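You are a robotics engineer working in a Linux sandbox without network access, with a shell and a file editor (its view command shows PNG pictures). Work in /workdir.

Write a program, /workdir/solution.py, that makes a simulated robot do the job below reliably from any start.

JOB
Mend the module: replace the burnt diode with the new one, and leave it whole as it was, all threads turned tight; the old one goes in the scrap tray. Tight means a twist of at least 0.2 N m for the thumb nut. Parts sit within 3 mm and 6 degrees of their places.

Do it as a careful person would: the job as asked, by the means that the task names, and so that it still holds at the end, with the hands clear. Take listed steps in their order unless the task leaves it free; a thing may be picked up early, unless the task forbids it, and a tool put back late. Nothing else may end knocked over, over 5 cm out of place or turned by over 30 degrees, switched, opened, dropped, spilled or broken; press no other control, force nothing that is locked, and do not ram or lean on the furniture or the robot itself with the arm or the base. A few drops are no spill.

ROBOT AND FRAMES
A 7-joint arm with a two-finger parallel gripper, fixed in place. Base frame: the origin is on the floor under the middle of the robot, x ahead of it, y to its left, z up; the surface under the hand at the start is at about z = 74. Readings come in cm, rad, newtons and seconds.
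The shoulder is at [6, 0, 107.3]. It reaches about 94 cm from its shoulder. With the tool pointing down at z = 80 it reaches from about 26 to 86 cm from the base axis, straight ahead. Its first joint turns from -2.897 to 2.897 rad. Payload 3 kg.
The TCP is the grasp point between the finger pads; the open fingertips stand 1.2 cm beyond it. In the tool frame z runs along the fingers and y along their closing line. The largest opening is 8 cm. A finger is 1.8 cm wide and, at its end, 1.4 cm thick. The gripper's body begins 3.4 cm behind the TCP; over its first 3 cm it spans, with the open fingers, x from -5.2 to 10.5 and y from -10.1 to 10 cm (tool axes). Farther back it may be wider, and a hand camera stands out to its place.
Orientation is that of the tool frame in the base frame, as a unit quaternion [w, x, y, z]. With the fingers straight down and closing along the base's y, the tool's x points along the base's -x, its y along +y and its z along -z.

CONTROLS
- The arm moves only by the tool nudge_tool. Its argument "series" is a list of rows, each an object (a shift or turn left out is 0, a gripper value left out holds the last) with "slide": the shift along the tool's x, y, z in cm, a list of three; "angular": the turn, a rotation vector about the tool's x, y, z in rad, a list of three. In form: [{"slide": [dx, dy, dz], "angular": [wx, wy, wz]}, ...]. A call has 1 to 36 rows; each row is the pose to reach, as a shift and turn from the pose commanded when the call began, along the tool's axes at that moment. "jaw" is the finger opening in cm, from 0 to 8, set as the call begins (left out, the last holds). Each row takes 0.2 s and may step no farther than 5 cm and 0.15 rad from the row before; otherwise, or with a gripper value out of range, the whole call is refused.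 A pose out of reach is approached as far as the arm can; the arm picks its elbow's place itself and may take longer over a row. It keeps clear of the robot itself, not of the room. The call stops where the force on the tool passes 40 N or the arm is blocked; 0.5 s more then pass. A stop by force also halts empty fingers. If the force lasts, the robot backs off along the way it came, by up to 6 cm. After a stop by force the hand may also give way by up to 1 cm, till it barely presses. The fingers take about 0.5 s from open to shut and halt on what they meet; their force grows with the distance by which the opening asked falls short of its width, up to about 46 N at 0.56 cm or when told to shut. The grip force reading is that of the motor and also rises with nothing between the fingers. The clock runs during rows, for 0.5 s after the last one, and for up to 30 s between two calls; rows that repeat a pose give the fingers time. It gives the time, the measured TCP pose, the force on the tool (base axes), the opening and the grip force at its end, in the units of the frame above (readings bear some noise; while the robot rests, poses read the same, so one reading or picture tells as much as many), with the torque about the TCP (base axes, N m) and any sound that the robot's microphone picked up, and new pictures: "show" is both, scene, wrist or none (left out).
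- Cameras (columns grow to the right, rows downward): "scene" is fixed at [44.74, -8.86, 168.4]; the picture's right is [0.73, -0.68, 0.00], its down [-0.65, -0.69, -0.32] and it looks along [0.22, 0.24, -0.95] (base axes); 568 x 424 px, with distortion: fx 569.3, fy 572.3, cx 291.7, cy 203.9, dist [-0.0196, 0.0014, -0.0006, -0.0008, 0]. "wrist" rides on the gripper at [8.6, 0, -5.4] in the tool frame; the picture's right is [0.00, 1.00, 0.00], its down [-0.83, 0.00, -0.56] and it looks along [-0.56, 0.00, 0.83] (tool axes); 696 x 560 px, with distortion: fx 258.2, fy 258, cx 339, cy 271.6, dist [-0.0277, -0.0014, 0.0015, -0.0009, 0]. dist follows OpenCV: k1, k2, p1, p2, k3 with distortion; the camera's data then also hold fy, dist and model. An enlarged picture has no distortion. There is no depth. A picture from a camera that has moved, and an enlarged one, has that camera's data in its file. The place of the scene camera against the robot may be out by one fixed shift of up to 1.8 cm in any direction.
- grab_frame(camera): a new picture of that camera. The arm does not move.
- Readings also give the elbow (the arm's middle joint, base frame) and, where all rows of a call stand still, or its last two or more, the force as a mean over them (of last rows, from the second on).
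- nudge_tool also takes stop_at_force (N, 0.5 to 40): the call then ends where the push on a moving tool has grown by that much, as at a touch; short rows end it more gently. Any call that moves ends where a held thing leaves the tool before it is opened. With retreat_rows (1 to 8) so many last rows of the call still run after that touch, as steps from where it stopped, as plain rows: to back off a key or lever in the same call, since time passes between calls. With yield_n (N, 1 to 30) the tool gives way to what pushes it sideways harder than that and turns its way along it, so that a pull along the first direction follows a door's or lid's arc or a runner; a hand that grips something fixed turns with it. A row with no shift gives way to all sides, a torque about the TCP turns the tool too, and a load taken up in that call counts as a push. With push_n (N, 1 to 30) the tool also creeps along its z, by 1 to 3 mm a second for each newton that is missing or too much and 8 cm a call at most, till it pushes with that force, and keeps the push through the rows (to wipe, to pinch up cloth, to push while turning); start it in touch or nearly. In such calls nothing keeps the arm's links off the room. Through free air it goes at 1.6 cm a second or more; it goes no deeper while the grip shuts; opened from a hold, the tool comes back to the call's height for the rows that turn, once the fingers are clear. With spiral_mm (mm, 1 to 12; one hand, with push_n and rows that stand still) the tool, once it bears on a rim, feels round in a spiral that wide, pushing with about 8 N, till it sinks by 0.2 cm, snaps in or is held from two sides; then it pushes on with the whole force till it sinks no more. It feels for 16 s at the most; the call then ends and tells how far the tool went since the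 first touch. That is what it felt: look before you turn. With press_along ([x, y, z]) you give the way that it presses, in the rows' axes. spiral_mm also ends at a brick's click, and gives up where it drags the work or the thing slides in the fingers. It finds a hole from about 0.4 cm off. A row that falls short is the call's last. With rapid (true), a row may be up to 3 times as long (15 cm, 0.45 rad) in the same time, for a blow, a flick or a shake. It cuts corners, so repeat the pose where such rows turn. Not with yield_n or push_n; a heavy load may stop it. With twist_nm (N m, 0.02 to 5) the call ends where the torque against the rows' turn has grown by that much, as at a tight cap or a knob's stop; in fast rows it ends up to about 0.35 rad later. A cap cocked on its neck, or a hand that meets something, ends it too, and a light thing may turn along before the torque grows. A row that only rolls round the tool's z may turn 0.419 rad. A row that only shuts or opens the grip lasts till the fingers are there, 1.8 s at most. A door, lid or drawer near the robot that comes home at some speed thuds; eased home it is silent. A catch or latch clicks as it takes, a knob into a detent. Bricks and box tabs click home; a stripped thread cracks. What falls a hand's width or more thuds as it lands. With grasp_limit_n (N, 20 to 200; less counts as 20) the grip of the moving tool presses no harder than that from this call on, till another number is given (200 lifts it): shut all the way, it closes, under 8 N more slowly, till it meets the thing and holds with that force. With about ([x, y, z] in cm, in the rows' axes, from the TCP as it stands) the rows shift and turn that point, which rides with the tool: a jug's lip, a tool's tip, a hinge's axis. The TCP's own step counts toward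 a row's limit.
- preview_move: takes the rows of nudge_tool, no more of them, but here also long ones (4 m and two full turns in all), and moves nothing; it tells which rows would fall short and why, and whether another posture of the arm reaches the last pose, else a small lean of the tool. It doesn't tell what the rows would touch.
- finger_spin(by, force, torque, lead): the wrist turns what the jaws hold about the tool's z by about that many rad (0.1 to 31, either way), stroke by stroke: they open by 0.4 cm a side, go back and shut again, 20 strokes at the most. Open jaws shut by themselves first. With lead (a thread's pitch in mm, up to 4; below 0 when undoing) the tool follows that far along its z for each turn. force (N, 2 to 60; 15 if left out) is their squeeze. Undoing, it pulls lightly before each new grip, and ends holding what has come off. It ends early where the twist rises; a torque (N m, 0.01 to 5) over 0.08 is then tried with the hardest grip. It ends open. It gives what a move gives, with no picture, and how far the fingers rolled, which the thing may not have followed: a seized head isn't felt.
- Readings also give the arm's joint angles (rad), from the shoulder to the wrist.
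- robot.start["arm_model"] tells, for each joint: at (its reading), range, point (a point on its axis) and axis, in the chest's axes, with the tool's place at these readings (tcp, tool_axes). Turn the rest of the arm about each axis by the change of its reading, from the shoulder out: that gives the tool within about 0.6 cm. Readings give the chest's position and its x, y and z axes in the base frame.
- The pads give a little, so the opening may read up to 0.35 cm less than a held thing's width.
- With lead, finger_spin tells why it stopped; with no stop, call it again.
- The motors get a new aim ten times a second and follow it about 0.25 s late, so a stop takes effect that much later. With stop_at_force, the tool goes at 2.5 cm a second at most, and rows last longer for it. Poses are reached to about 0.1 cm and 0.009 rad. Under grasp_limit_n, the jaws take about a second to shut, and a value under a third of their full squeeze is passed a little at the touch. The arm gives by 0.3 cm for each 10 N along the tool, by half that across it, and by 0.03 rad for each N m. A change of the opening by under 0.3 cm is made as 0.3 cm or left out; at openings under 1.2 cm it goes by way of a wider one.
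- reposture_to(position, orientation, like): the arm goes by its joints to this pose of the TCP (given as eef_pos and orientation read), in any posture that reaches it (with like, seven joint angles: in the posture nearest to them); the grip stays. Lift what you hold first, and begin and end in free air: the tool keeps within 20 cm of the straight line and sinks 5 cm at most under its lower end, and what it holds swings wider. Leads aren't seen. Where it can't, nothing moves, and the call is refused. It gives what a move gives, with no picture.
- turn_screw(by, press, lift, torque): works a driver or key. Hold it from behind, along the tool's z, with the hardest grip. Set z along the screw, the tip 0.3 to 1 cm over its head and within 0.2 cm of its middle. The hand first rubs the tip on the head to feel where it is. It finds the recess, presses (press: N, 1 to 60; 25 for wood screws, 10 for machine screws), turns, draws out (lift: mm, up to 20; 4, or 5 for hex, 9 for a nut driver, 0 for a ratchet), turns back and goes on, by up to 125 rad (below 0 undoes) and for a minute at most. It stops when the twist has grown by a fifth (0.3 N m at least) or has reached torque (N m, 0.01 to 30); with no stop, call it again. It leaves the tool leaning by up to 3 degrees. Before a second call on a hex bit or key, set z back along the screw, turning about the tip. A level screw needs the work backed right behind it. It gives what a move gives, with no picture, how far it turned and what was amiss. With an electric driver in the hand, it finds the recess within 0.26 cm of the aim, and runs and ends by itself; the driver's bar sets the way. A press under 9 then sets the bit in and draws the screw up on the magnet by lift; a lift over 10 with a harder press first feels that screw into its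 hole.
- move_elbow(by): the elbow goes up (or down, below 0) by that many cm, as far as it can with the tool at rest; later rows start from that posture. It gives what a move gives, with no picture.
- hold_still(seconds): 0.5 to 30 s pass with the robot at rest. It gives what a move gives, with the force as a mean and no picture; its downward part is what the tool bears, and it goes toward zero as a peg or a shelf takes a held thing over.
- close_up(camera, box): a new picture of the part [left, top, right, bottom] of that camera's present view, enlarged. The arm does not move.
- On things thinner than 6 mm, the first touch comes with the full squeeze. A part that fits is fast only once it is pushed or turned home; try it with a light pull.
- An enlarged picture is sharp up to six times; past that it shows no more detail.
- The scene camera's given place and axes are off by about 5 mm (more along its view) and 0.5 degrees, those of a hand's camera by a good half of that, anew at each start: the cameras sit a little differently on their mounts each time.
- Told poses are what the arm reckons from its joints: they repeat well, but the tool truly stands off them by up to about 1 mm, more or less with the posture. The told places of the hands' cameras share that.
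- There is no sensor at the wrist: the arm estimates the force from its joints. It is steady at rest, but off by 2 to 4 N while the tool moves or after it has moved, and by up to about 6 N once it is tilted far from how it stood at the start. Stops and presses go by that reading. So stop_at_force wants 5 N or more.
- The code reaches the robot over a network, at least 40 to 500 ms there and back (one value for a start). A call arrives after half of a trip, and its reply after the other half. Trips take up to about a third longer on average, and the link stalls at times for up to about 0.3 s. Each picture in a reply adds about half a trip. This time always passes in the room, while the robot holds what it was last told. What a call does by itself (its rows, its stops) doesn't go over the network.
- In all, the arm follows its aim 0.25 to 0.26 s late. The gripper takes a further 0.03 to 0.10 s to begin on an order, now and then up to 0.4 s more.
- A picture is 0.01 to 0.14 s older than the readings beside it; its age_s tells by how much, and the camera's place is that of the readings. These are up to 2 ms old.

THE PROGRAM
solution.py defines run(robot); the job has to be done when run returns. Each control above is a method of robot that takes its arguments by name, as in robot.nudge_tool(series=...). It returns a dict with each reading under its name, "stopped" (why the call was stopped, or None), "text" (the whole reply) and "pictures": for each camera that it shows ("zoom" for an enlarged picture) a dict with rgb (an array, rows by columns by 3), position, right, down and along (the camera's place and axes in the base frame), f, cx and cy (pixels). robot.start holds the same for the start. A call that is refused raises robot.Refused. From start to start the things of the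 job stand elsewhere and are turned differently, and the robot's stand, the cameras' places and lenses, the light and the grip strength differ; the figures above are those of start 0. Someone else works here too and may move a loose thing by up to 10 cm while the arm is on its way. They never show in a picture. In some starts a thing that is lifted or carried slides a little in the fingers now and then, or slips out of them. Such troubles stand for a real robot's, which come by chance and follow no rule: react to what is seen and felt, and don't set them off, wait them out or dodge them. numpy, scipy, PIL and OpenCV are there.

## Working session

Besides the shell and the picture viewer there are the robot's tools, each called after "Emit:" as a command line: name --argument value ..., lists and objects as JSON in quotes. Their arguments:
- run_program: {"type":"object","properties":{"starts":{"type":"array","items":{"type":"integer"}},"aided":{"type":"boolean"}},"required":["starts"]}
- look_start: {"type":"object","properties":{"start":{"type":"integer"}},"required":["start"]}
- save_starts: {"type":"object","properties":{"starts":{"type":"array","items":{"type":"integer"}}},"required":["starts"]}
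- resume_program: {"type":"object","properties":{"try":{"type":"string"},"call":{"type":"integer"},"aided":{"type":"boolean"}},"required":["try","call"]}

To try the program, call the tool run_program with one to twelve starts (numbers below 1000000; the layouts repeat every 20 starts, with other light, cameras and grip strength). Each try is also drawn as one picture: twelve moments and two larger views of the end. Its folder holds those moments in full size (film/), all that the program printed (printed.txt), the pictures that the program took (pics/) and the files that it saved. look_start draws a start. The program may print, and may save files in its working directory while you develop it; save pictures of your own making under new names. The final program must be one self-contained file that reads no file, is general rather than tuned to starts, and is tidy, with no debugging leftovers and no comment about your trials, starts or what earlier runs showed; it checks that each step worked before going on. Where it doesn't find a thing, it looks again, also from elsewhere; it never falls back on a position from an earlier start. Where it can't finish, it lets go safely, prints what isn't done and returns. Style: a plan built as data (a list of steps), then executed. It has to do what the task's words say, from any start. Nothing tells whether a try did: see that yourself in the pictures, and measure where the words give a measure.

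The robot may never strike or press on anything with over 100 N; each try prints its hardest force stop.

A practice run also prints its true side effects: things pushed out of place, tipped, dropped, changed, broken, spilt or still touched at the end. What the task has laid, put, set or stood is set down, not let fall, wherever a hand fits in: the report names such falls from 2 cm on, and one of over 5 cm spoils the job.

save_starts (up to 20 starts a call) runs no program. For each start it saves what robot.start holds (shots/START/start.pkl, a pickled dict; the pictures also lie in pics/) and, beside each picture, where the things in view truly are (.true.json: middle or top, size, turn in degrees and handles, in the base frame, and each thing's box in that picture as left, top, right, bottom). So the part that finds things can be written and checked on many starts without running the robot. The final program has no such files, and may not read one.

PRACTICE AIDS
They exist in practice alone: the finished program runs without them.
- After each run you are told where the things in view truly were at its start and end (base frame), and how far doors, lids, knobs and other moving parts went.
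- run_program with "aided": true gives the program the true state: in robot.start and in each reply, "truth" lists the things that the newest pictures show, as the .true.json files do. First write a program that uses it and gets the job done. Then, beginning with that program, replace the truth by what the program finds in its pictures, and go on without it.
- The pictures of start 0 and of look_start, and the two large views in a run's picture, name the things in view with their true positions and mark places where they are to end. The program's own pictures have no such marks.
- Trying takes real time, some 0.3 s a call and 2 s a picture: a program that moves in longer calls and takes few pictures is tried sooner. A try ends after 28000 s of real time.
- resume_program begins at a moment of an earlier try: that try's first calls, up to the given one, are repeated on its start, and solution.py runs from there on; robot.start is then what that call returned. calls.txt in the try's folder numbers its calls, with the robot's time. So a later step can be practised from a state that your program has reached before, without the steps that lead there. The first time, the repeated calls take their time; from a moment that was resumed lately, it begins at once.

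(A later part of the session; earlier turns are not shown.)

```bash
cd /workdir; cat src/e_bench.py
```

```text
# ---------------------------------------------------------------------------------------------
# What is where, and where the hand has room
# ---------------------------------------------------------------------------------------------

GRIP_DEPTH = 0.8
HOVER = 4.0
DRAG = 2.6
MOST_LEAN = 1.0
PIVOT_COST, REGRIP_COST, MISS_COST, DRAG_COST = 1.5, 3.0, 2.5, 6.0
WORK_SPACE = block(88, 64, 0, 0, y=6)           # about the module; there may be walls past its ends


@dataclass(eq=False)
class Thing:
    name: str
    kind: Kind
    base: object = None                         # what it moves with: the module, the arm or nothing
    local: np.ndarray = None                    # its pose on that base, as last known
    known: bool = False
    seat: np.ndarray = None                     # the pose on the module at which it belongs
    misses: tuple = ()                          # widths of the grips that have failed since it was last lifted

    @property
    def frame(self):
        return self.local if self.base is None else self.base.frame @ self.local

    @property
    def middle(self):
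        return placed(self.frame, (0, 0, self.kind.middle))

    def put(self, frame, base=None):
        self.base, self.known = base, True
        self.local = frame if base is None else inverse(base.frame) @ frame

    def mount(self, module, seat):
        self.base, self.local, self.seat, self.known = module, seat, seat, True


@dataclass
class Places:
    """Poses, in the frame of a base, at which a thing may be let go, and what speaks against each."""
    base: Thing
    local: np.ndarray
    costs: np.ndarray = 0.0
    most_lean: float = MOST_LEAN
    best_roll: float = 0.0

    @property
    def frames(self):
        return self.base.frame @ self.local


@dataclass
class Grip:
    tool: np.ndarray                            # where the fingers shut
    hold: np.ndarray                            # the tool's pose in the thing's frame once they have
    width: float
    opening: float
    effort: float = 0.0
    doubt: float = 0.0                          # how much speaks against its holding

    @property
    def approach(self):
        return shift(*HOVER * upward(self.tool)) @ self.tool


class Relief:
    """The height of the table and of what stands on it, each thing grown sideways by a margin."""
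    CELL, CELLS = 0.25, 960

    def __init__(self, things, margin=0.0):
        self.heights = np.full((self.CELLS, self.CELLS), TABLE, np.float32)
        solids = [(placed(thing.frame, corners(box))[:, 2].max(), placed(thing.frame, corners(grown(box, margin))))
                  for thing in things for box in thing.kind.solids or [thing.kind.bounds]]
        for top, points in sorted(solids, key=lambda solid: solid[0]):
            cv2.fillConvexPoly(self.heights, cv2.convexHull(self._cells(points)), top)

    def _cells(self, points):
        return np.clip(points[..., :2] / self.CELL + (self.CELLS + 1) / 2, 0, self.CELLS - 1).astype(np.int32)

    def at(self, points):
        cells = self._cells(points)
        return self.heights[cells[..., 1], cells[..., 0]]

    def room(self, frames, points):
        """For each pose, how far the points that ride on it could sink before one touches."""
        def lowest(some):
            world = carried(some, points)
            return (world[..., 2] - self.at(world)).min(1)

        return in_parts(lowest, frames, 100)

    def lay(self, kind, rest, places):
        """About how a thing would lie on one of its sides at each of many places (x, y, z, yaw)."""
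        lying = kind.resting(rest)
        low, high = np.sort(placed(lying, kind.bounds), 0)
        foot = lattice(*[np.linspace(low[k], high[k], int((high[k] - low[k]) / 0.9) + 2) for k in (0, 1)], [0.0])
        heights = self.at(carried(level_poses(places), foot))
        heights -= np.float32(kind.hollow * (np.abs(foot[:, :2]) < high[:2] - 0.1).all(1))
        slopes = lattice(*[(0, 0.1, -0.1, 0.25, -0.25, 0.45, -0.45, 0.7, -0.7)] * 2)
        levels = np.array([(heights - np.float32(foot[:, :2] @ slope)).max(1) for slope in slopes])
        lowest = (levels + 0.2 * length(slopes, axis=1, keepdims=True)).argmin(0)
        tilts = poses(np.pad(np.arctan(slopes[lowest, ::-1] * (1, -1)), ((0, 0), (3, 1))))
        return level_poses(np.column_stack([places[:, :2], levels[lowest, range(len(places))], places[:, 3]])) @ tilts @ lying

    def oddness(self, kind, frames):
        """How unlikely it is that a thing lies in each of many poses: tilted, or sunk into the ground."""
        points = carried(frames, corners(kind.bounds))
        ground = self.at(points)
        tilt = np.arccos(np.clip(np.abs(frames[:, 2, :3]).max(1), 0, 1))
        sunk = (np.minimum(ground, TABLE + BACK_SHEET[1, 2]) - points[..., 2]).max(1)
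        return 0.08 * tilt * (1 + (np.ptp(ground, axis=1) < 0.1)) + np.interp(sunk, (0.1, 0.5, 3), (0, 0.08, 2))


def holds_of(kind, leans, lines=None):
    """Tool poses, in a thing's frame, at which the fingers shut on it."""
    return np.array([pose(line.height * UP, (line.roll, 0, 0)) @ tool_at([0, 0, 0, line.angle + side, 0, 0])
                     @ pose(turn=(0, lean, 0)) @ shift(z=-GRIP_DEPTH)
                     for line in lines or kind.lines for side in (-np.pi / 2, np.pi / 2)
                     for lean in leans if abs(lean) <= line.leans])


def may_pivot(kind, holds):
    """Whether a thing so held can stand on its pins between the fingers while they turn upright."""
    return kind.on_pins & (np.abs(holds[..., 1, 1]) > 0.9) & (lean_of(holds) > 0.12) & (lean_of(holds) < MOST_LEAN)


class Bench:
    def __init__(self, arm):
        kinds = {"module": MODULE, "lid": LID, "heat sink": SINK, "first nut": NUT, "second nut": NUT,
                 "new diode": DIODE, "burnt diode": BURNT_DIODE, "sound diode": DIODE, "other sound diode": DIODE,
                 "scrap tray": TRAY, "holder": HOLDER, "leaflet": LEAFLET}
        self.arm = arm
        self.things = {name: Thing(name, kind) for name, kind in kinds.items()}
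        self.module = self["module"]
        self.overviews = []
        self.lots = np.random.default_rng(0).permutation(3000)

    def __getitem__(self, name):
        return self.things[name]

    @property
    def held(self):
        return next((thing for thing in self.things.values() if thing.base is self.arm), None)

    def standing(self, *but):
        """The things whose places are known, except these and what is in the hand."""
        return [thing for thing in self.things.values()
                if thing.known and thing.base is not self.arm and thing not in but]

    def mounted(self):
        return [thing for thing in self.standing() if thing.base is self.module]

    def note(self, thing, frame):
        """Record where a loose thing was found. On the axis of its seat it counts as a part of the module."""
        last = frame if thing.local is None else thing.frame
        twins = thing.kind.twins if frame[2, 2] > 0.99 else [0.0]
        thing.put(min((frame @ spin(turn) for turn in twins), key=lambda twin: gap(twin, last)[1]))
        if thing.seat is not None:
            off = inverse(self.module.frame @ thing.seat) @ thing.frame
            turned = tilt_of(off) if thing.kind is NUT else length(turn_of(off))
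            if length(off[:2, 3]) < 0.25 and off[2, 3] < 0.9 and turned < 0.12:
                thing.put(self.module.frame @ thing.seat @ shift(z=max(off[2, 3], 0)), self.module)

    def assembly(self, *but):
        """The shape of the module with the parts that are on it."""
        parts = [(part.kind.shape, part.local) for part in self.mounted() if part not in but]
        return joined([(MODULE.shape, np.eye(4)), *parts])

    def covers(self, points):
        """Which points lie over the part of the table on which the work goes on."""
        local = placed(inverse(self.module.frame), points)
        return ((local > WORK_SPACE[0]) & (local < WORK_SPACE[1]))[..., :2].all(-1)

    def trespass(self, points):
        """How far points lie towards the table's ends and near corners, where a turning hand may meet furniture."""
        x, y, _ = placed(inverse(self.module.frame), points).T
        return np.maximum(np.maximum(np.abs(x) - 35, np.minimum(np.abs(x) - 15, -16 - y)), 0)

    def open_ground(self, points):
        """Which points lie where a loose thing is worth looking for: about in reach, and not on the leaflet."""
        leaflet = Relief(thing for thing in self.standing() if thing.kind is LEAFLET)
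        return self.covers(points) & (length(points[:, :2] - SHOULDER[:2], axis=1) < 98) & (leaflet.at(points) == TABLE)

    def room(self, tools, opening, margin):
        """How far the hand, with what it holds, could sink from each pose."""
        points = hand_points(opening)
        if self.held:
            points = np.vstack([points, placed(self.held.local, surface(self.held.kind.bounds, 1.0))])
        return Relief(self.standing(), margin).room(np.array(tools), points)

    def travel(self, target, opening=8.0):
        """Go to a pose. Long ways are gone with the wrist bent, lest it turn over. An empty hand is opened so far."""
        far = np.greater(gap(self.arm.aim, target), (6, 0.3)).any()
        for tool in (*straightened(self.arm.aim), *straightened(target), target) if far else (target,):
            self._cross(tool, opening)

    def _cross(self, target, opening):
        """Go round the robot and over whatever stands on the way. If held up, go back."""
        jaw, clearance, pace = ({}, 2.8, 2.0) if self.held else ({"jaw": opening}, 1.0, 3.0)
        start, end = self.arm.line_to(target)
        stances = np.linspace(start, end, 60)
        bearings = np.linspace(bearing(start), bearing(end), len(stances))
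        radii = length(stances[:, :2] - SHOULDER[:2], axis=1)
        radii = np.maximum(radii, min(radii[0], radii[-1], 42))
        stances[:, :2] = SHOULDER[:2] + np.transpose(radii * [np.cos(bearings), np.sin(bearings)])
        room = self.room([tool_at(stance) for stance in stances], max([self.arm.opening, *jaw.values()]), margin=1.3)
        way = np.linspace(0, length((end - start)[:2]) + 10 * length((end - start)[3:]), len(stances))
        needed = stances[:, 2] + np.maximum(min(clearance, 1.0 + way[-1]) - room, 0)
        stances[:, 2] = (needed - 0.6 * np.abs(way[:, None] - way)).max(1)
        legs = [np.array([start, stances[0]]), stances, np.array([stances[-1], end])]
        rows = flat(eased(leg, pace) for leg in legs if length(leg[-1] - leg[0]) > 0.01) + [target]
        if not self.arm.follow(rows, **jaw) and np.greater(gap(self.arm.frame, target), (0.5, 0.05)).any():
            self.arm.retrace([tool_at(start), *rows])
            raise Trouble("the arm was held up on its way")
        self.arm.trim()

    def lookout(self, point, height, heading):
        """A pose from which the wrist camera has a point in view, facing as near a heading as it can."""
        choices = lattice(spaced(-np.pi, np.pi, 0.2), np.arange(0, 1.3 * height, 2), (0, 4, 8))
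        tools = np.array([tool_at([*point + (height + higher) * UP, heading + turn, 0, 0]) @ shift(x=back)
                          for turn, back, higher in choices])
        costs = np.abs(choices) @ (1.0, 0.08, 0.1) + 0.4 * self.trespass(tools[:, :3, 3])
        fine = reachable(tools, spare=1.0) & (np.abs(posture(tools)[2]) < 2.2) & self.covers(tools[:, :3, 3])
        fine[fine] = self.room(tools[fine].reshape(-1, 4, 4), 8, margin=1.5) > 1.5
        return tools[np.argmin(np.where(fine, costs, np.inf))] if fine.any() else None

    # ----- choosing grips and places

    def effort(self, thing, tools, openings, most_lean=MOST_LEAN, best_roll=0.0):
        """How awkward each of some tool poses at a thing is; infinite where the hand can't be."""
        lean, (stretch, bend, roll) = lean_of(tools), posture(tools)
        effort = (3 * lean + 0.1 * (roll - best_roll) ** 2 + 4 * np.maximum(np.abs(roll) - ROLL_PLAY, 0)
                  + 1.5 * np.maximum(stretch - 70, 0) + 5 * np.maximum(0.1 - bend, 0))
        fine = (lean < most_lean) & (np.abs(tools[..., 2, 1]) < 0.45)
        fine[fine] = reachable(tools[fine]) & reachable(shift(z=HOVER) @ tools[fine])
        ends = np.abs(carried(inverse(self.module.frame) @ tools[fine], HAND_CORNERS)[..., 0]).max(1)
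        effort[fine] += 3 * np.maximum(ends - WORK_SPACE[1, 0] + 2, 0)
        near, wide = (Relief(self.standing(thing), margin) for margin in (0.25, 1.0))
        for opening in np.unique(openings):
            some, points = fine & (openings == opening), hand_points(opening)
            room = near.room(tools[some], points)
            fine[some] = room > 0.08
            effort[some] += 3 * np.maximum(0.3 - room, 0)
            effort[some & fine] += 0.5 * (wide.room(tools[some & fine], points) < 0)
        return np.where(fine, effort, np.inf)

    def _efforts(self, thing, frames, holds, *limits):
        """The effort for each of some poses of a thing and each of some holds on it."""
        return in_parts(lambda some: self.effort(thing, some[:, None] @ holds, thing.kind.opening(holds), *limits),
                        frames, 40000 // len(holds))

    def _costs(self, thing, places, holds):
        """What it costs to let a thing go at each of some places from each of some holds."""
        efforts = self._efforts(thing, places.frames, holds, places.most_lean, places.best_roll)
        return efforts + np.reshape(places.costs, (-1, 1))

    def _onward(self, thing, places, holds):
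        """What it costs to bring a thing from each of some holds to the best place without leaving it."""
        costs = self._costs(thing, places, holds).min(0)
        for upright in holds_of(thing.kind, [0.0], thing.kind.lines[:1]):
            pivots = np.isinf(costs) & may_pivot(thing.kind, holds) & (holds[:, 1, 1] * upright[1, 1] > 0)
            if pivots.any():
                footings = self.footings(thing, upright)
                costs[pivots] = PIVOT_COST + self._costs(thing, footings, holds[pivots]).min(0, initial=np.inf)
        return costs

    def choose(self, thing, places):
        """The best of some places for the thing as it is held, or None."""
        costs = self._costs(thing, places, inverse(thing.local)[None])[:, 0]
        return places.frames[costs.argmin()] if np.isfinite(costs).any() else None

    def _grips(self, thing, frame, line):
        """The grips along one closing line that bring a thing to this pose as the fingers shut."""
        twist = 0.0 if thing.kind is NUT else gap(frame, thing.frame)[1]
        tools = frame @ holds_of(thing.kind, np.radians(np.arange(-180, 180, 5)), [line])
        tools = tools[(lean_of(tools) < MOST_LEAN) & (twist < 0.45)]
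        opening = min(line.width + FINGER_PLAY + 4.4 * twist, 8)
        lifts = np.clip(0.3 - Relief(self.standing(thing), 0.25).room(tools, hand_points(opening)), 0, line.slack)
        tools[:, :3, 3] += lifts[:, None] * upward(tools)
        costs = self.effort(thing, tools, opening) + 3 * lifts + 0.3 / line.slack + 6 * np.maximum(twist, np.abs(tools[:, 2, 1]))
        return [Grip(tool, inverse(frame) @ tool, line.width, opening, cost)
                for tool, cost in zip(tools, costs) if np.isfinite(cost)]

    def _rough_grips(self, thing, line, seed, count=20000):
        """Grips off a thing's middle and askew, with little play: for one that is hard to get at."""
        kind, random = thing.kind, np.random.default_rng(seed)
        holds = holds_of(kind, np.radians(np.arange(-180, 180, 5)), [line._replace(leans=np.pi)])
        holds = holds[np.argsort(lean_of(thing.frame @ holds))[(random.geometric(0.08, count) - 1) % len(holds)]]
        aside = 0.6 + 0.35 * kind.bounds[1, 0]
        offsets = poses(random.uniform((-aside, 0, -1.2, 0, 0, 0), (aside, 0, 0, 0, 0, 0), (count, 6)))
        twists = random.triangular(-1, 0, 1, (count, 6)) * (0, 0, 0, 0.5, 0, 0.9)
        middle = shift(*thing.middle)
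        tools = (middle @ poses(twists * (0, 0, 0, 0, 0, 1)) @ inverse(middle) @ thing.frame @ holds @ shift(z=GRIP_DEPTH)
                 @ poses(twists * (0, 0, 0, 1, 0, 0)) @ shift(z=-GRIP_DEPTH) @ offsets)
        some = np.flatnonzero(reachable(tools))[:count // 5]
        tools, holds, offsets, twists = tools[some], holds[some], offsets[some], twists[some]
        spans = 2 * np.abs(carried(inverse(tools) @ thing.frame, kind.shape.points[::3])[..., 1]).max(1)
        openings = np.minimum(0.3 * np.ceil((spans + random.uniform(0.3, FINGER_PLAY, len(some))) / 0.3), 8)
        efforts = self.effort(thing, tools, openings)
        doubts = (4 * length(twists, axis=1) + 1 / np.maximum(openings - spans, 0.01)
                  + np.abs(offsets[:, 0, 3]) / aside - offsets[:, 2, 3])
        inside, grips = lattice(*[spaced(*ends, 0.3) for ends in kind.body.T]), []
        for k in np.argsort(efforts + doubts)[:60]:
            between = placed(inverse(holds[k] @ offsets[k]), inside)
            area = 0.3 ** 3 / line.width * ((np.abs(between[:, 0]) < 0.9) & (between[:, 2] < 1.2)).sum()
            if efforts[k] + doubts[k] < 20 and area > 0.3:
                grips.append(Grip(tools[k], holds[k] @ offsets[k], line.width, openings[k],
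                                  efforts[k], doubts[k] + 2 / area + 1 / line.slack))
        return grips

    def plan_grip(self, thing, places=None):
        """The best grip on a thing where it lies, with an eye to where it is to go; or None."""
        lines, turns = thing.kind.lines, NUT.twins[:6] if thing.kind is NUT else [0.0]
        grips = flat(self._grips(thing, thing.frame @ spin(turn), line) for turn in turns for line in lines)
        if thing.kind.on_pins and thing.base is None and tilt_of(thing.frame) < 0.8:
            grips += flat(self._grips(thing, stood_up(thing.frame) @ pose(turn=(tilt, 0, 0)), lines[0])
                          for tilt in np.linspace(-0.4, 0.4, 9))
        if thing.misses or not grips:
            grips += flat(self._rough_grips(thing, line, seed) for line in lines for seed in range(5))
        if not grips:
            return None
        costs = np.array([grip.effort + grip.doubt + MISS_COST * thing.misses.count(grip.width) for grip in grips])
        holds = np.array([grip.hold for grip in grips])
        if places is not None:
            onward = self._onward(thing, places, holds)
            if np.isinf(onward).all():
                onward = self._costs(thing, self.stopovers(thing, places), holds).min(0)
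            costs += np.minimum(onward, 100)
        return grips[costs.argmin()]

    def plan_drag(self, thing, grip):
        """Where a grip is poor or missing: a pose with the shut fingers on the thing, and a way into the open."""
        sizes, upright = np.ptp(thing.kind.bounds, axis=0), np.abs(thing.frame[2, :3]).argmax()
        tipping = 8 * max(sizes[upright] / np.delete(sizes, upright).min() - 0.8, 0)
        worth = np.inf if grip is None else grip.doubt + MISS_COST * len(thing.misses) - DRAG_COST - tipping
        if worth < 0:
            return None
        body = placed(thing.frame, surface(thing.kind.body, 0.4))
        top, floor = np.array([*body.mean(0)[:2], body[:, 2].max()]), body[:, 2].min() + 0.3
        ways = np.array([point for point, *_ in ring(DRAG, 0, 16)])
        barred = sum(weight * (Relief(self.standing(thing), margin).at(body + share * ways[:, None]) > floor).mean(1)
                     for share, margin, weight in ((0.2, 0, 10), (0.5, 0, 10), (1, 2, 2)))
        best = np.argmin(barred + 0.05 * length(top + ways - SHOULDER, axis=1) + 0.2 * self.trespass(top + ways))
        outward, tips = placed(spin(bearing(top)), (0, -1, 0))[:2], FINGERTIPS[1]
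        choices = lattice(spaced(0, 2 * np.pi, 0.2), (0, 0.3, 0.6, 0.9), *np.linspace(-tips, tips, 5).T[:2])
        tools = np.array([tool_at([*top, heading, *lean * outward]) @ shift(x, y, -tips[2])
                          for heading, lean, x, y in choices])
        costs = (np.maximum(self.effort(thing, tools, 0), self.effort(thing, shift(*ways[best]) @ tools, 0))
                 + length(choices[:, 2:], axis=1) + barred[best])
        costs[carried(tools, corners(FINGERTIPS))[..., 2].min(1) < top[2] - 0.1] = np.inf
        return (tools[costs.argmin()], ways[best]) if costs.min() < worth else None

    def free_spots(self, thing, turn, scattered=False):
        """Level poses on the module's frame, so turned, where the table or the back sheet is bare, and their costs.

        Either a few near the thing, or more of them from all over.
        """
        spots = lattice(*[np.arange(*WORK_SPACE[:, k], 1.5) for k in (0, 1)], [0.0])
        footprint = placed(spin(turn), face(grown(thing.kind.bounds, 2.4), 2, 0, 1.0) * (1, 1, 0))
        around = placed(self.module.frame, spots[:, None] + footprint)
        levels = Relief(self.standing(thing), 0.4).at(around) - TABLE
        bare = np.max([view.colour_at("table", view.project(around)) for view in self.overviews], 0) > 0
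        free = (np.abs(levels - BACK_SHEET[1, 2]) < 0.01).all(1) | ((levels == 0) & bare).all(1)
        if scattered:
            free &= (self.trespass(around.mean(1)) == 0) & (spots[:, 1] > -17)
        for other in self.standing(thing):
            if other.base is None and other.kind is DIODE:
                free &= length((around - other.middle)[..., :2], axis=2).min(1) > 9
        free &= length((around.mean(1) - SHOULDER)[:, :2], axis=1) < 76
        places = np.column_stack([spots[:, :2], levels[:, 0], np.full(len(spots), turn)])[free]
        near = placed(inverse(self.module.frame), thing.middle) / 3 + (0, -2, 0)
        costs = 0.05 * length((places[:, :3] - near)[:, :2], axis=1)
        costs += 1.5 * scattered * (places[:, 2] > 0)
        chosen = self.lots[self.lots < len(places)][:16] if scattered else np.argsort(costs)[:21:3]
        return level_poses(places[chosen]), costs[chosen]

    def draw_anew(self):
        """Have other spots offered from now on."""
        self.lots = np.roll(self.lots, 700)

    def parking(self, thing, scattered=False):
        """Places at which a part can wait, upright if that can be done."""
        kind, options = thing.kind, []
        small = length(kind.bounds[1, :2]) < 3
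        lies = [(kind.resting(kind.rests[0]), 20.0 * kind.on_pins)]
        lies += [(shift(z=0.3) @ kind.resting(rest), 6.0 * (not kind.on_pins)) for rest in kind.rests[1:]]
        lies += [(shift(z=0.2) @ kind.resting(slant), 0.7) for slant in kind.slants]
        for way in (0.0,) if small else (0.0, np.pi / 2):
            for spot, far in zip(*self.free_spots(thing, way, scattered)):
                options += [(spot @ spin(turn) @ lie, far + cost)
                            for turn in np.arange(0, 6.2, np.pi / 6 if small else np.pi) for lie, cost in lies]
        if not options:
            raise Trouble(f"there is no free place for the {thing.name}")
        return Places(self.module, *map(np.array, zip(*options)))

    def settled(self, thing, frames):
        """The poses in which a thing comes to rest from these: on the face that lies under its middle."""
        kind, frames = thing.kind, np.array(frames)
        normals = np.concatenate([-frames[:, :3, :3], frames[:, :3, :3]], 2).transpose(0, 2, 1)
        faces = (normals[..., 2] / np.abs(kind.bounds - kind.middle * UP).ravel()).argmin(1)
        normals = normals[range(len(frames)), faces]
        turns = np.cross(normals, -UP) / np.sinc(np.arccos(np.clip(-normals[:, 2:], -1, 1)) / np.pi)
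        middles = carried(frames, kind.middle * UP[None])[:, 0]
        frames = poses(np.hstack([middles, turns])) @ poses(np.hstack([-middles, 0 * turns])) @ frames
        frames[:, 2, 3] += Relief(self.standing(thing)).at(middles) - carried(frames, corners(kind.bounds))[..., 2].min(1)
        return frames

    def stopovers(self, thing, places):
        """Places at which a part can be left to be gripped anew, costed with the whole way on to other places."""
        parking = self.parking(thing, scattered=True)
        holds = holds_of(thing.kind, np.radians(np.arange(-180, 180, 10)))
        leaving = self._costs(thing, parking, holds)
        taking = self._efforts(thing, shift(z=0.5) @ self.settled(thing, parking.frames), holds)
        taking[thing.kind.on_pins & (parking.local[:, 2, 2] > 0.9)] = np.inf
        onward = self._onward(thing, places, holds)
        for _ in range(3):
            after = np.minimum((taking + onward).min(1), 50) + REGRIP_COST
            onward = np.minimum(onward, (leaving + after[:, None]).min(0))
        return Places(self.module, parking.local, parking.costs + after)

    def footings(self, diode, hold):
        """Places at which a diode can stand while the fingers turn to another hold."""
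        spots, costs = self.free_spots(diode, 0.0, scattered=True)
        turned = np.reshape([spot @ spin(turn) for spot in spots for turn in NUT.twins], (-1, 4, 4))
        places = Places(self.module, turned, np.repeat(costs, len(NUT.twins)))
        places.costs = self._costs(diode, places, hold[None])[:, 0]
        return places
```

```bash
cd /workdir; cat src/f_eyes.py
```

```text
# ---------------------------------------------------------------------------------------------
# Looking for things
# ---------------------------------------------------------------------------------------------

ENOUGH_EDGES = 0.5
PLAIN_EDGES = 0.7                               # so many that the colours need not be asked
ENOUGH_COLOUR = 0.5
ENOUGH_LIKENESS = 0.25
ENOUGH_PROOF = 1.0                              # edges and likeness together


class Eyes:
    """Takes the camera to where it can see, and keeps the bench up to date with what it sees."""

    def __init__(self, robot, bench):
        self.robot, self.bench, self.arm, self.module = robot, bench, bench.arm, bench.module
        self.lens = View(robot.start["pictures"]["wrist"])
        self.on_tool = inverse(self.arm.frame) @ self.lens.told
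        self.mounting = np.eye(4)
        self.white = {camera: guess_white(picture["rgb"]) for camera, picture in robot.start["pictures"].items()}

    def _view(self, picture, but=None):
        hiders = [(self.arm.frame, box) for box in (PALM, *finger_boxes(self.arm.opening))]
        if self.bench.held not in (None, but):
            hiders.append((self.bench.held.frame, grown(self.bench.held.kind.bounds, 0.2)))
        return View(picture, self.white["wrist"], self.mounting, hiders)

    def scene(self):
        return View(self.robot.grab_frame(camera="scene")["pictures"]["scene"], self.white["scene"])

    def wide(self):
        return self._view(self.robot.grab_frame(camera="wrist")["pictures"]["wrist"])

    def close(self, points, but=None):
        """An enlarged wrist picture that takes in some points."""
        pixels = self.lens.pixels(placed(inverse(self.arm.frame @ self.on_tool @ self.mounting), points))
        low, high = (np.clip(pick(pixels, 0), 0, self.lens.size) for pick in (np.min, np.max))
        size = self.lens.size * np.clip(((high - low) / self.lens.size).max(), 1 / 6, 0.9)
        corner = np.clip((low + high - size) / 2, 0, self.lens.size - size)
        box = [int(value) for value in (*corner, *corner + size)]
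        return self._view(self.robot.close_up(camera="wrist", box=box)["pictures"]["zoom"], but)

    def close_to(self, thing, margin):
        return self.close(placed(thing.frame, corners(grown(thing.kind.bounds, margin))), thing)

    def hiders(self, *but):
        return [(thing.frame, box) for thing in self.bench.standing(*but) for box in thing.kind.shape.boxes]

    # ----- the module and its surroundings

    def _module_in(self, view):
        seeds = blobs(view, MODULE, TABLE + 3) + blobs(view, NUT, TABLE + 6)
        seeds = [seed for index, seed in enumerate(seeds) if length(seed - SHOULDER) < 105
                 and all(length((seed - other)[:2]) > 4 for other in seeds[:index])]
        found = [search_colours([view], MODULE.shape, (*seed[:2], TABLE, 0), (7, 7, 0, np.pi / 2)) for seed in seeds]
        return max(found, key=lambda pair: pair[1], default=(None, 0.0))

    def _set_module(self, frame):
        """Of the module's two like poses, take the one nearer its last, or else facing away from the robot."""
        ahead = frame[:3, 3] - SHOULDER if self.module.local is None else self.module.frame[:3, 1]
        self.module.put(frame if frame[:3, 1] @ ahead > 0 else frame @ spin(np.pi))

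    def find_module(self):
        """Look from here, then from high over the place that the scene camera is aimed at."""
        overhead = View(self.robot.start["pictures"]["scene"])
        vantage = 0.8 * overhead.on_level(overhead.centre, TABLE) * (1, 1, 0) + (TABLE + 32) * UP
        for roll in (None, 0.8, -0.8, -2.3, 2.3):
            if roll is not None:
                self.bench.travel(upright_tool(vantage, roll))
            frame, score = max(map(self._module_in, (self.scene(), self.wide())), key=lambda pair: pair[1])
            if score < ENOUGH_COLOUR:
                continue
            self._set_module(frame)
            self.bench.travel(self.over_box(22, -np.pi / 2))
            view = self.wide()
            frame, score = search_colours([view], MODULE.shape, (*frame[:3, 3], yaw_of(frame)), (4, 4, 0, 0.15))
            if score > ENOUGH_COLOUR * (0.7 if self.bench.held else 1):
                self._set_module(frame)
                self._measure_white(view)
                return
        raise Trouble("the module is not to be seen")

    def _measure_white(self, view):
        pixels = view.project(placed(self.module.frame, MODULE.shape.patches[0][1]))
        column, row = np.rint(pixels[view.colour_at("pale", pixels) > 0]).astype(int).T
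        self.white["wrist"] = np.percentile(view.picture["rgb"][row, column], 70, axis=0)

    def over_box(self, height, turn=0.0):
        """Above the box, facing along it or turned from that."""
        point = placed(self.module.frame, (0, 0, height))
        tools = np.array([tool_at([*point, yaw_of(self.module.frame) + side, 0, 0]) for side in (0, np.pi)])
        return turn_about(point, turn * UP) @ tools[np.abs(posture(tools)[2]).argmin()]

    def look_round(self):
        """Look from above the box in all directions, and calibrate by it. Gives the wide pictures."""
        wide, close = [], []
        for roll in np.linspace(2.3, -2.3, 4):
            self.bench.travel(upright_tool(placed(self.module.frame, (0, 0, 20)), roll))
            wide.append(self.wide())
            close.append(self.close(placed(self.module.frame, corners(grown(BOX_SPACE, 1.0)))))
        self._calibrate(close)
        return wide

    def _calibrate(self, close):
        """Learn from close pictures of the closed box just where it is and how the wrist camera sits."""
        lid = self.bench["lid"]
        seats = np.array([shift(z=LID_SEAT) @ spin(turn) for turn in (0, np.pi)])
        lid.mount(self.module, seats[colour_score(close, LID.shape, self.module.frame @ seats).argmax()])
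        for name, stud in zip(("first nut", "second nut"), STUDS):
            self.bench[name].mount(self.module, shift(stud, 0, NUT_SEAT))
        self.bench.travel(self.over_box(12))
        close = [*close, self.close(placed(self.module.frame, corners(BOX_SPACE)))]
        shape = self.bench.assembly()
        guess, _ = fit_pose(close, shape, self.module.frame, (1.3, 1.3, 0, 0, 0, 0.02))
        numbers, share = fit_edges(
            [(view, shape, lambda n, told=view.told: inverse(nudged(told, n[:6])) @ nudged(guess, n[6:]))
             for view in close], (0.45, 0.45, 0.45, 0.009, 0.009, 0.009, 0.6, 0.6, 0, 0, 0, 0.025))
        if share < ENOUGH_EDGES:
            raise Trouble("the box does not look as a closed box should")
        self.mounting = nudged(np.eye(4), numbers)
        self.module.put(nudged(guess, numbers[6:]))

    def survey(self):
        """Find the module and map what stands round it."""
        self.find_module()
        self.map_table([View(view.picture, self.white["wrist"], self.mounting, view.hiders)
                        for view in self.look_round()])

    def map_table(self, views):
        """Note the bare table and the large things in wide pictures, and where the new diode seems to be."""
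        self.bench.overviews = views
        behind = (*placed(self.module.frame, (0, 24, 0)), yaw_of(self.module.frame))
        frame, score = search_colours(views, LEAFLET.shape, behind, (18, 18, 0, 0.5), trials=5000)
        if score > ENOUGH_COLOUR / 2:
            self.bench["leaflet"].put(frame)
        for name in ("scrap tray", "holder"):
            self.spot_large(self.bench[name], views)
        diode = self.bench["new diode"]
        if diode.local is None:
            spots = flat(self.spots(diode, view) for view in views)
            votes = [sum(length(spot - other) < 1.5 for other in spots) + self._alone(spot, views) for spot in spots]
            if spots:
                diode.local = shift(*spots[np.argmax(votes)][:2], TABLE)

    def _alone(self, spot, views):
        """2 where there is table all round a spot, less where there is not."""
        around = spot * (1, 1, 0) + np.array([point for point, *_ in ring(2.5, TABLE, 16)])
        return 2 * np.max([view.colour_at("table", view.project(around)) for view in views], 0).mean()

    def spot_large(self, thing, views):
        """Find the tray or the holder in wide pictures by its colour. Tells whether it was found."""
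        found = [search_colours([view], thing.kind.shape, (*spot[:2], TABLE, 0), (3, 3, 0, np.pi / 2))
                 for view in views for spot in self.spots(thing, view)]
        frame, score = max(found, key=lambda pair: pair[1], default=(None, 0.0))
        if score > ENOUGH_COLOUR:
            thing.put(frame)
        return score > ENOUGH_COLOUR

    def spots(self, thing, view):
        """Points in reach where a picture has a thing's colour and no other thing accounts for it."""
        others = self.bench.standing(thing)
        relief, spots = Relief(others), []
        for foot in blobs(view, thing.kind, TABLE):
            ray = np.linspace(view.eye, foot, 1000)
            spot = ray[np.argmax(ray[:, 2] < relief.at(ray) + max(thing.kind.middle, 0.1))]
            if not any(length((spot - other.middle)[:2]) < 1.6 for other in others if other.kind.lines):
                spots.append(spot)
        spots = np.reshape(spots, (-1, 3))
        return list(spots[self.bench.open_ground(spots)])

    def inspect(self):
        """Look at the box from above and bring the module's pose up to date. Gives the picture."""
        for _ in range(4):
            before = self.module.frame
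            self.bench.travel(self.over_box(12))
            view = self.close(placed(before, corners(BOX_SPACE)))
            frame, share = fit_pose([view], self.bench.assembly(), before, (0.7, 0.7, 0, 0, 0, 0.05))
            if share < ENOUGH_EDGES:
                self.find_module()
                continue
            self.module.put(frame)
            if gap(before, frame)[0] < 0.5:
                return view
        raise Trouble("the box does not look as it should")

    def inspect_twice(self):
        """Pictures of the box from its end and from its side."""
        views = [self.inspect()]
        self.bench.travel(self.over_box(12, -np.pi / 2))
        return views + [self.close(placed(self.module.frame, corners(BOX_SPACE)))]

    def confirm_module(self):
        """With a part in the hand: see that the module still lies where it lay."""
        frame, share = fit_pose([self.wide()], self.bench.assembly(), self.module.frame, (1, 1, 0, 0, 0, 0.05))
        if share < ENOUGH_EDGES / 2 or gap(frame, self.module.frame)[0] > 0.5:
            self.find_module()
            raise Trouble("the module has moved")

    def read_diodes(self):
        """Tell the burnt diode from the sound ones, and which way their stripes point."""
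        views = self.inspect_twice()
        seats = np.array([[shift(x, 0, DIODE_SEAT) @ spin(turn) for turn in (0, np.pi)] for x in SOCKETS])
        ways = colour_score(views, BURNT_DIODE.shape, self.module.frame @ seats.reshape(-1, 4, 4)).reshape(-1, 2)
        top = face(block(1.6, 1.1, 0, 2.7), 2, 1, 0.1)
        burns = np.array([np.mean([view.colour_at("burnt", view.project(placed(self.module.frame @ seat, top))) > 0
                                   for view in views]) for seat in seats[:, 0]])
        order = np.argsort(-burns)
        if burns[order[0]] < 2 * burns[order[1]] + 0.05:
            raise Trouble("no diode stands out as burnt")
        for name, socket in zip(("burnt diode", "sound diode", "other sound diode"), order):
            self.bench[name].mount(self.module, seats[socket, ways[socket].argmax()])
        self.bench["new diode"].seat = seats[order[0], ways[order[1:]].sum(0).argmax()]

    def _fit_seated(self, views, part, guess):
        turns = (0.05, 0.05, 0.0 if part.kind is NUT else 0.05)
        return fit_pose(views, part.kind.shape, guess, (0.3, 0.3, 0.6, *turns), self.hiders(part))

    def sits_right(self, part):
        """Tells whether a part is seen to sit on the module as it should."""
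        frame, share = self._fit_seated(self.inspect_twice(), part, part.frame)
        distance, angle = gap(frame, self.module.frame @ part.seat)
        return share > ENOUGH_EDGES and distance < 0.25 and angle < 0.09

    # ----- loose things

    def _fit_loose(self, views, thing, guess, reach, turn):
        """Fit a thing that lies about so. Gives its pose, the share of edges found and its colour score."""
        kind, upright = thing.kind, tilt_of(guess) < 0.6
        turn = 0.0 if kind is NUT and upright else turn
        spreads, pivot = [(reach, reach, 0, 0, 0, turn)], shift(*placed(guess, (0, 0, kind.middle)))
        if kind.on_pins and upright:
            spreads, pivot = [*spreads, (reach, reach, 0, 0.3, 0, turn)], stood_up(guess)
        frame, share = fit_simplest(views, kind.shape, guess, spreads, self.hiders(thing), pivot)
        return frame, share, colour_score(views, kind.shape, frame[None])[0]

    def check(self, thing):
        """From where the hand is, bring a loose thing's pose up to date. Tells whether it was seen."""
        turn = 0.7 / max(length(thing.kind.bounds[1]), 4)
        frame, share, score = self._fit_loose([self.close_to(thing, 1.0)], thing, thing.frame, 0.7, turn)
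        thing.known = share > PLAIN_EDGES or share > ENOUGH_EDGES and score > 0.6 * ENOUGH_COLOUR
        if thing.known:
            thing.put(frame)
        return thing.known

    def check_in_hand(self, thing):
        """Bring up to date how a thing sits in the fingers. Tells whether that could be seen."""
        pivot = self.arm.frame @ shift(*placed(thing.local, (0, 0, thing.kind.middle)))
        spreads = np.outer((0.12, 0.4, 1), (0.6, 0.1, 0.6, 0.0, 0.2, 0.0 if thing.kind is NUT else 0.04))
        frame, share = fit_simplest([self.close_to(thing, 0.8)], thing.kind.shape, thing.frame, spreads, pivot=pivot)
        if share > ENOUGH_EDGES:
            thing.put(frame, self.arm)
        return share > ENOUGH_EDGES

    def _search_areas(self, thing):
        """Where and how widely to look: where a thing was, where the scene camera shows its like, all round."""
        last = self.module.middle if thing.local is None else thing.middle
        if thing.local is not None:
            yield from ((last, reach) for reach in (4, 8, 13))
        spots = sorted(self.spots(thing, self.scene()), key=lambda spot: length(spot - last))
        yield from ((spot, 5) for spot in spots[:3])
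        around = placed(self.module.frame, lattice((-33, -11, 11, 33), (-11, 11), [0.0]))
        yield from ((point, 13) for point in sorted(around, key=lambda point: length(point - last)))

    def _two_views(self, point, height, reach):
        """Enlarged pictures from two sides of what lies within some reach of a point."""
        views = []
        for turn in (-0.6, 0.9):
            station = self.bench.lookout(point, height, bearing(point) + turn)
            if station is not None:
                self.bench.travel(station)
                views.append(self.close(point + corners(block(2 * reach, 2 * reach, -1.5, 2.0))))
        return views

    def find(self, thing):
        """Search the table for a loose thing."""
        thing.known = False
        size = length(thing.kind.bounds[1, :2])
        for point, reach in self._search_areas(thing):
            point = np.array([*point[:2], TABLE + 1])
            views = self._two_views(point, 7 + reach + size / 2, reach + size / 3)
            if not thing.kind.lines:
                if self.spot_large(thing, views):
                    return
                continue
            tried = []
            for frame, score in self._guesses(thing, views, point, reach + 3):
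                spot = placed(frame, thing.kind.bounds.mean(0))
                if score > ENOUGH_LIKENESS and all(length(spot - other) > 2 for other in tried):
                    tried.append(spot)
                    if self._identify(thing, self._two_views(spot, 9, size + 1.3), frame):
                        return
        raise Trouble(f"the {thing.name} is not to be seen")

    def _guesses(self, thing, views, point, reach, starts=()):
        """The likeliest few poses of a thing within reach of a point, each with its score."""
        if not views:
            return []
        kind, others, random = thing.kind, self.bench.standing(thing), np.random.default_rng(0)
        clues, relief = [Clues(view, others) for view in views], Relief(others)
        places = (*point, 0) + random.uniform(-1, 1, (int(600 * reach ** 2), 4)) * (reach, reach, 0, np.pi)
        places[:, 2] = relief.at(places) + 0.8
        hued = np.max([view.colour_at(kind.colour, view.project(places[:, :3])) for view in clues], 0) > 0
        places = places[(hued | (kind is LID)) & self.bench.open_ground(places[:, :3])][:int(1000 * kind.bounds[1, 0]) + 3000]
        if thing.seat is not None:
            starts = [*starts, *(shift(z=up) @ self.module.frame @ thing.seat for up in (0, 0.3, 0.6))]
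        frames = [*starts, *flat(relief.lay(kind, rest, places) for rest in kind.rests if len(places))]
        if not frames:
            return []

        def score(frames, width, most):
            doubt = relief.oddness(kind, frames) + 0.006 * length(frames[:, :2, 3] - point[:2], axis=1)
            return likeness(clues, kind.shape, frames, width, most) - min(reach / 8, 1) * doubt

        frames = np.vstack(breed(kind, np.array(frames), score)[:, None] @ kind.lookalikes)
        frames = best_apart(kind, frames, score(frames, 0.1, np.inf), 4)
        return list(zip(frames, score(frames, 0.1, np.inf)))

    def _identify(self, thing, views, guess):
        """Tells whether close pictures show a thing about as guessed; if so, notes just how it lies."""
        kind, fits = thing.kind, []
        relief, hiders = Relief(self.bench.standing(thing)), self.hiders(thing)
        if thing.seat is not None:
            frame, share = self._fit_seated(views, thing, self.module.frame @ thing.seat)
            if share > PLAIN_EDGES and length((frame - guess)[:2, 3]) < 3:
                self.bench.note(thing, frame)
                return True
        for frame, score in self._guesses(thing, views, placed(guess, kind.bounds.mean(0)), 1.5, [guess]):
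            pivot = shift(*placed(frame, kind.bounds.mean(0)))
            turn = 0.3 / length(kind.bounds[1, :2])
            frame = plain_nut(frame) if kind is NUT else frame
            free, share = fit_pose(views, kind.shape, frame, (0.2, 0.2, 0.2, 0.1, turn, turn), hiders, pivot)
            level = self.bench.settled(thing, [free])[0]
            if np.less(gap(level, free), (0.8, 0.35)).all():
                level, level_share = fit_pose(views, kind.shape, level, (0.2, 0.2, 0, 0, 0, turn), hiders, pivot)
                free, share = (level, level_share) if level_share > share - 0.06 else (free, share)
            fits.append((1.5 * share + score - relief.oddness(kind, free[None])[0], share, score, free))
        _, share, score, frame = max(fits, key=lambda fit: fit[0], default=(0, 0, 0, None))
        if share < ENOUGH_EDGES or share + score < ENOUGH_PROOF:
            return False
        self.bench.note(thing, frame)
        return True
```

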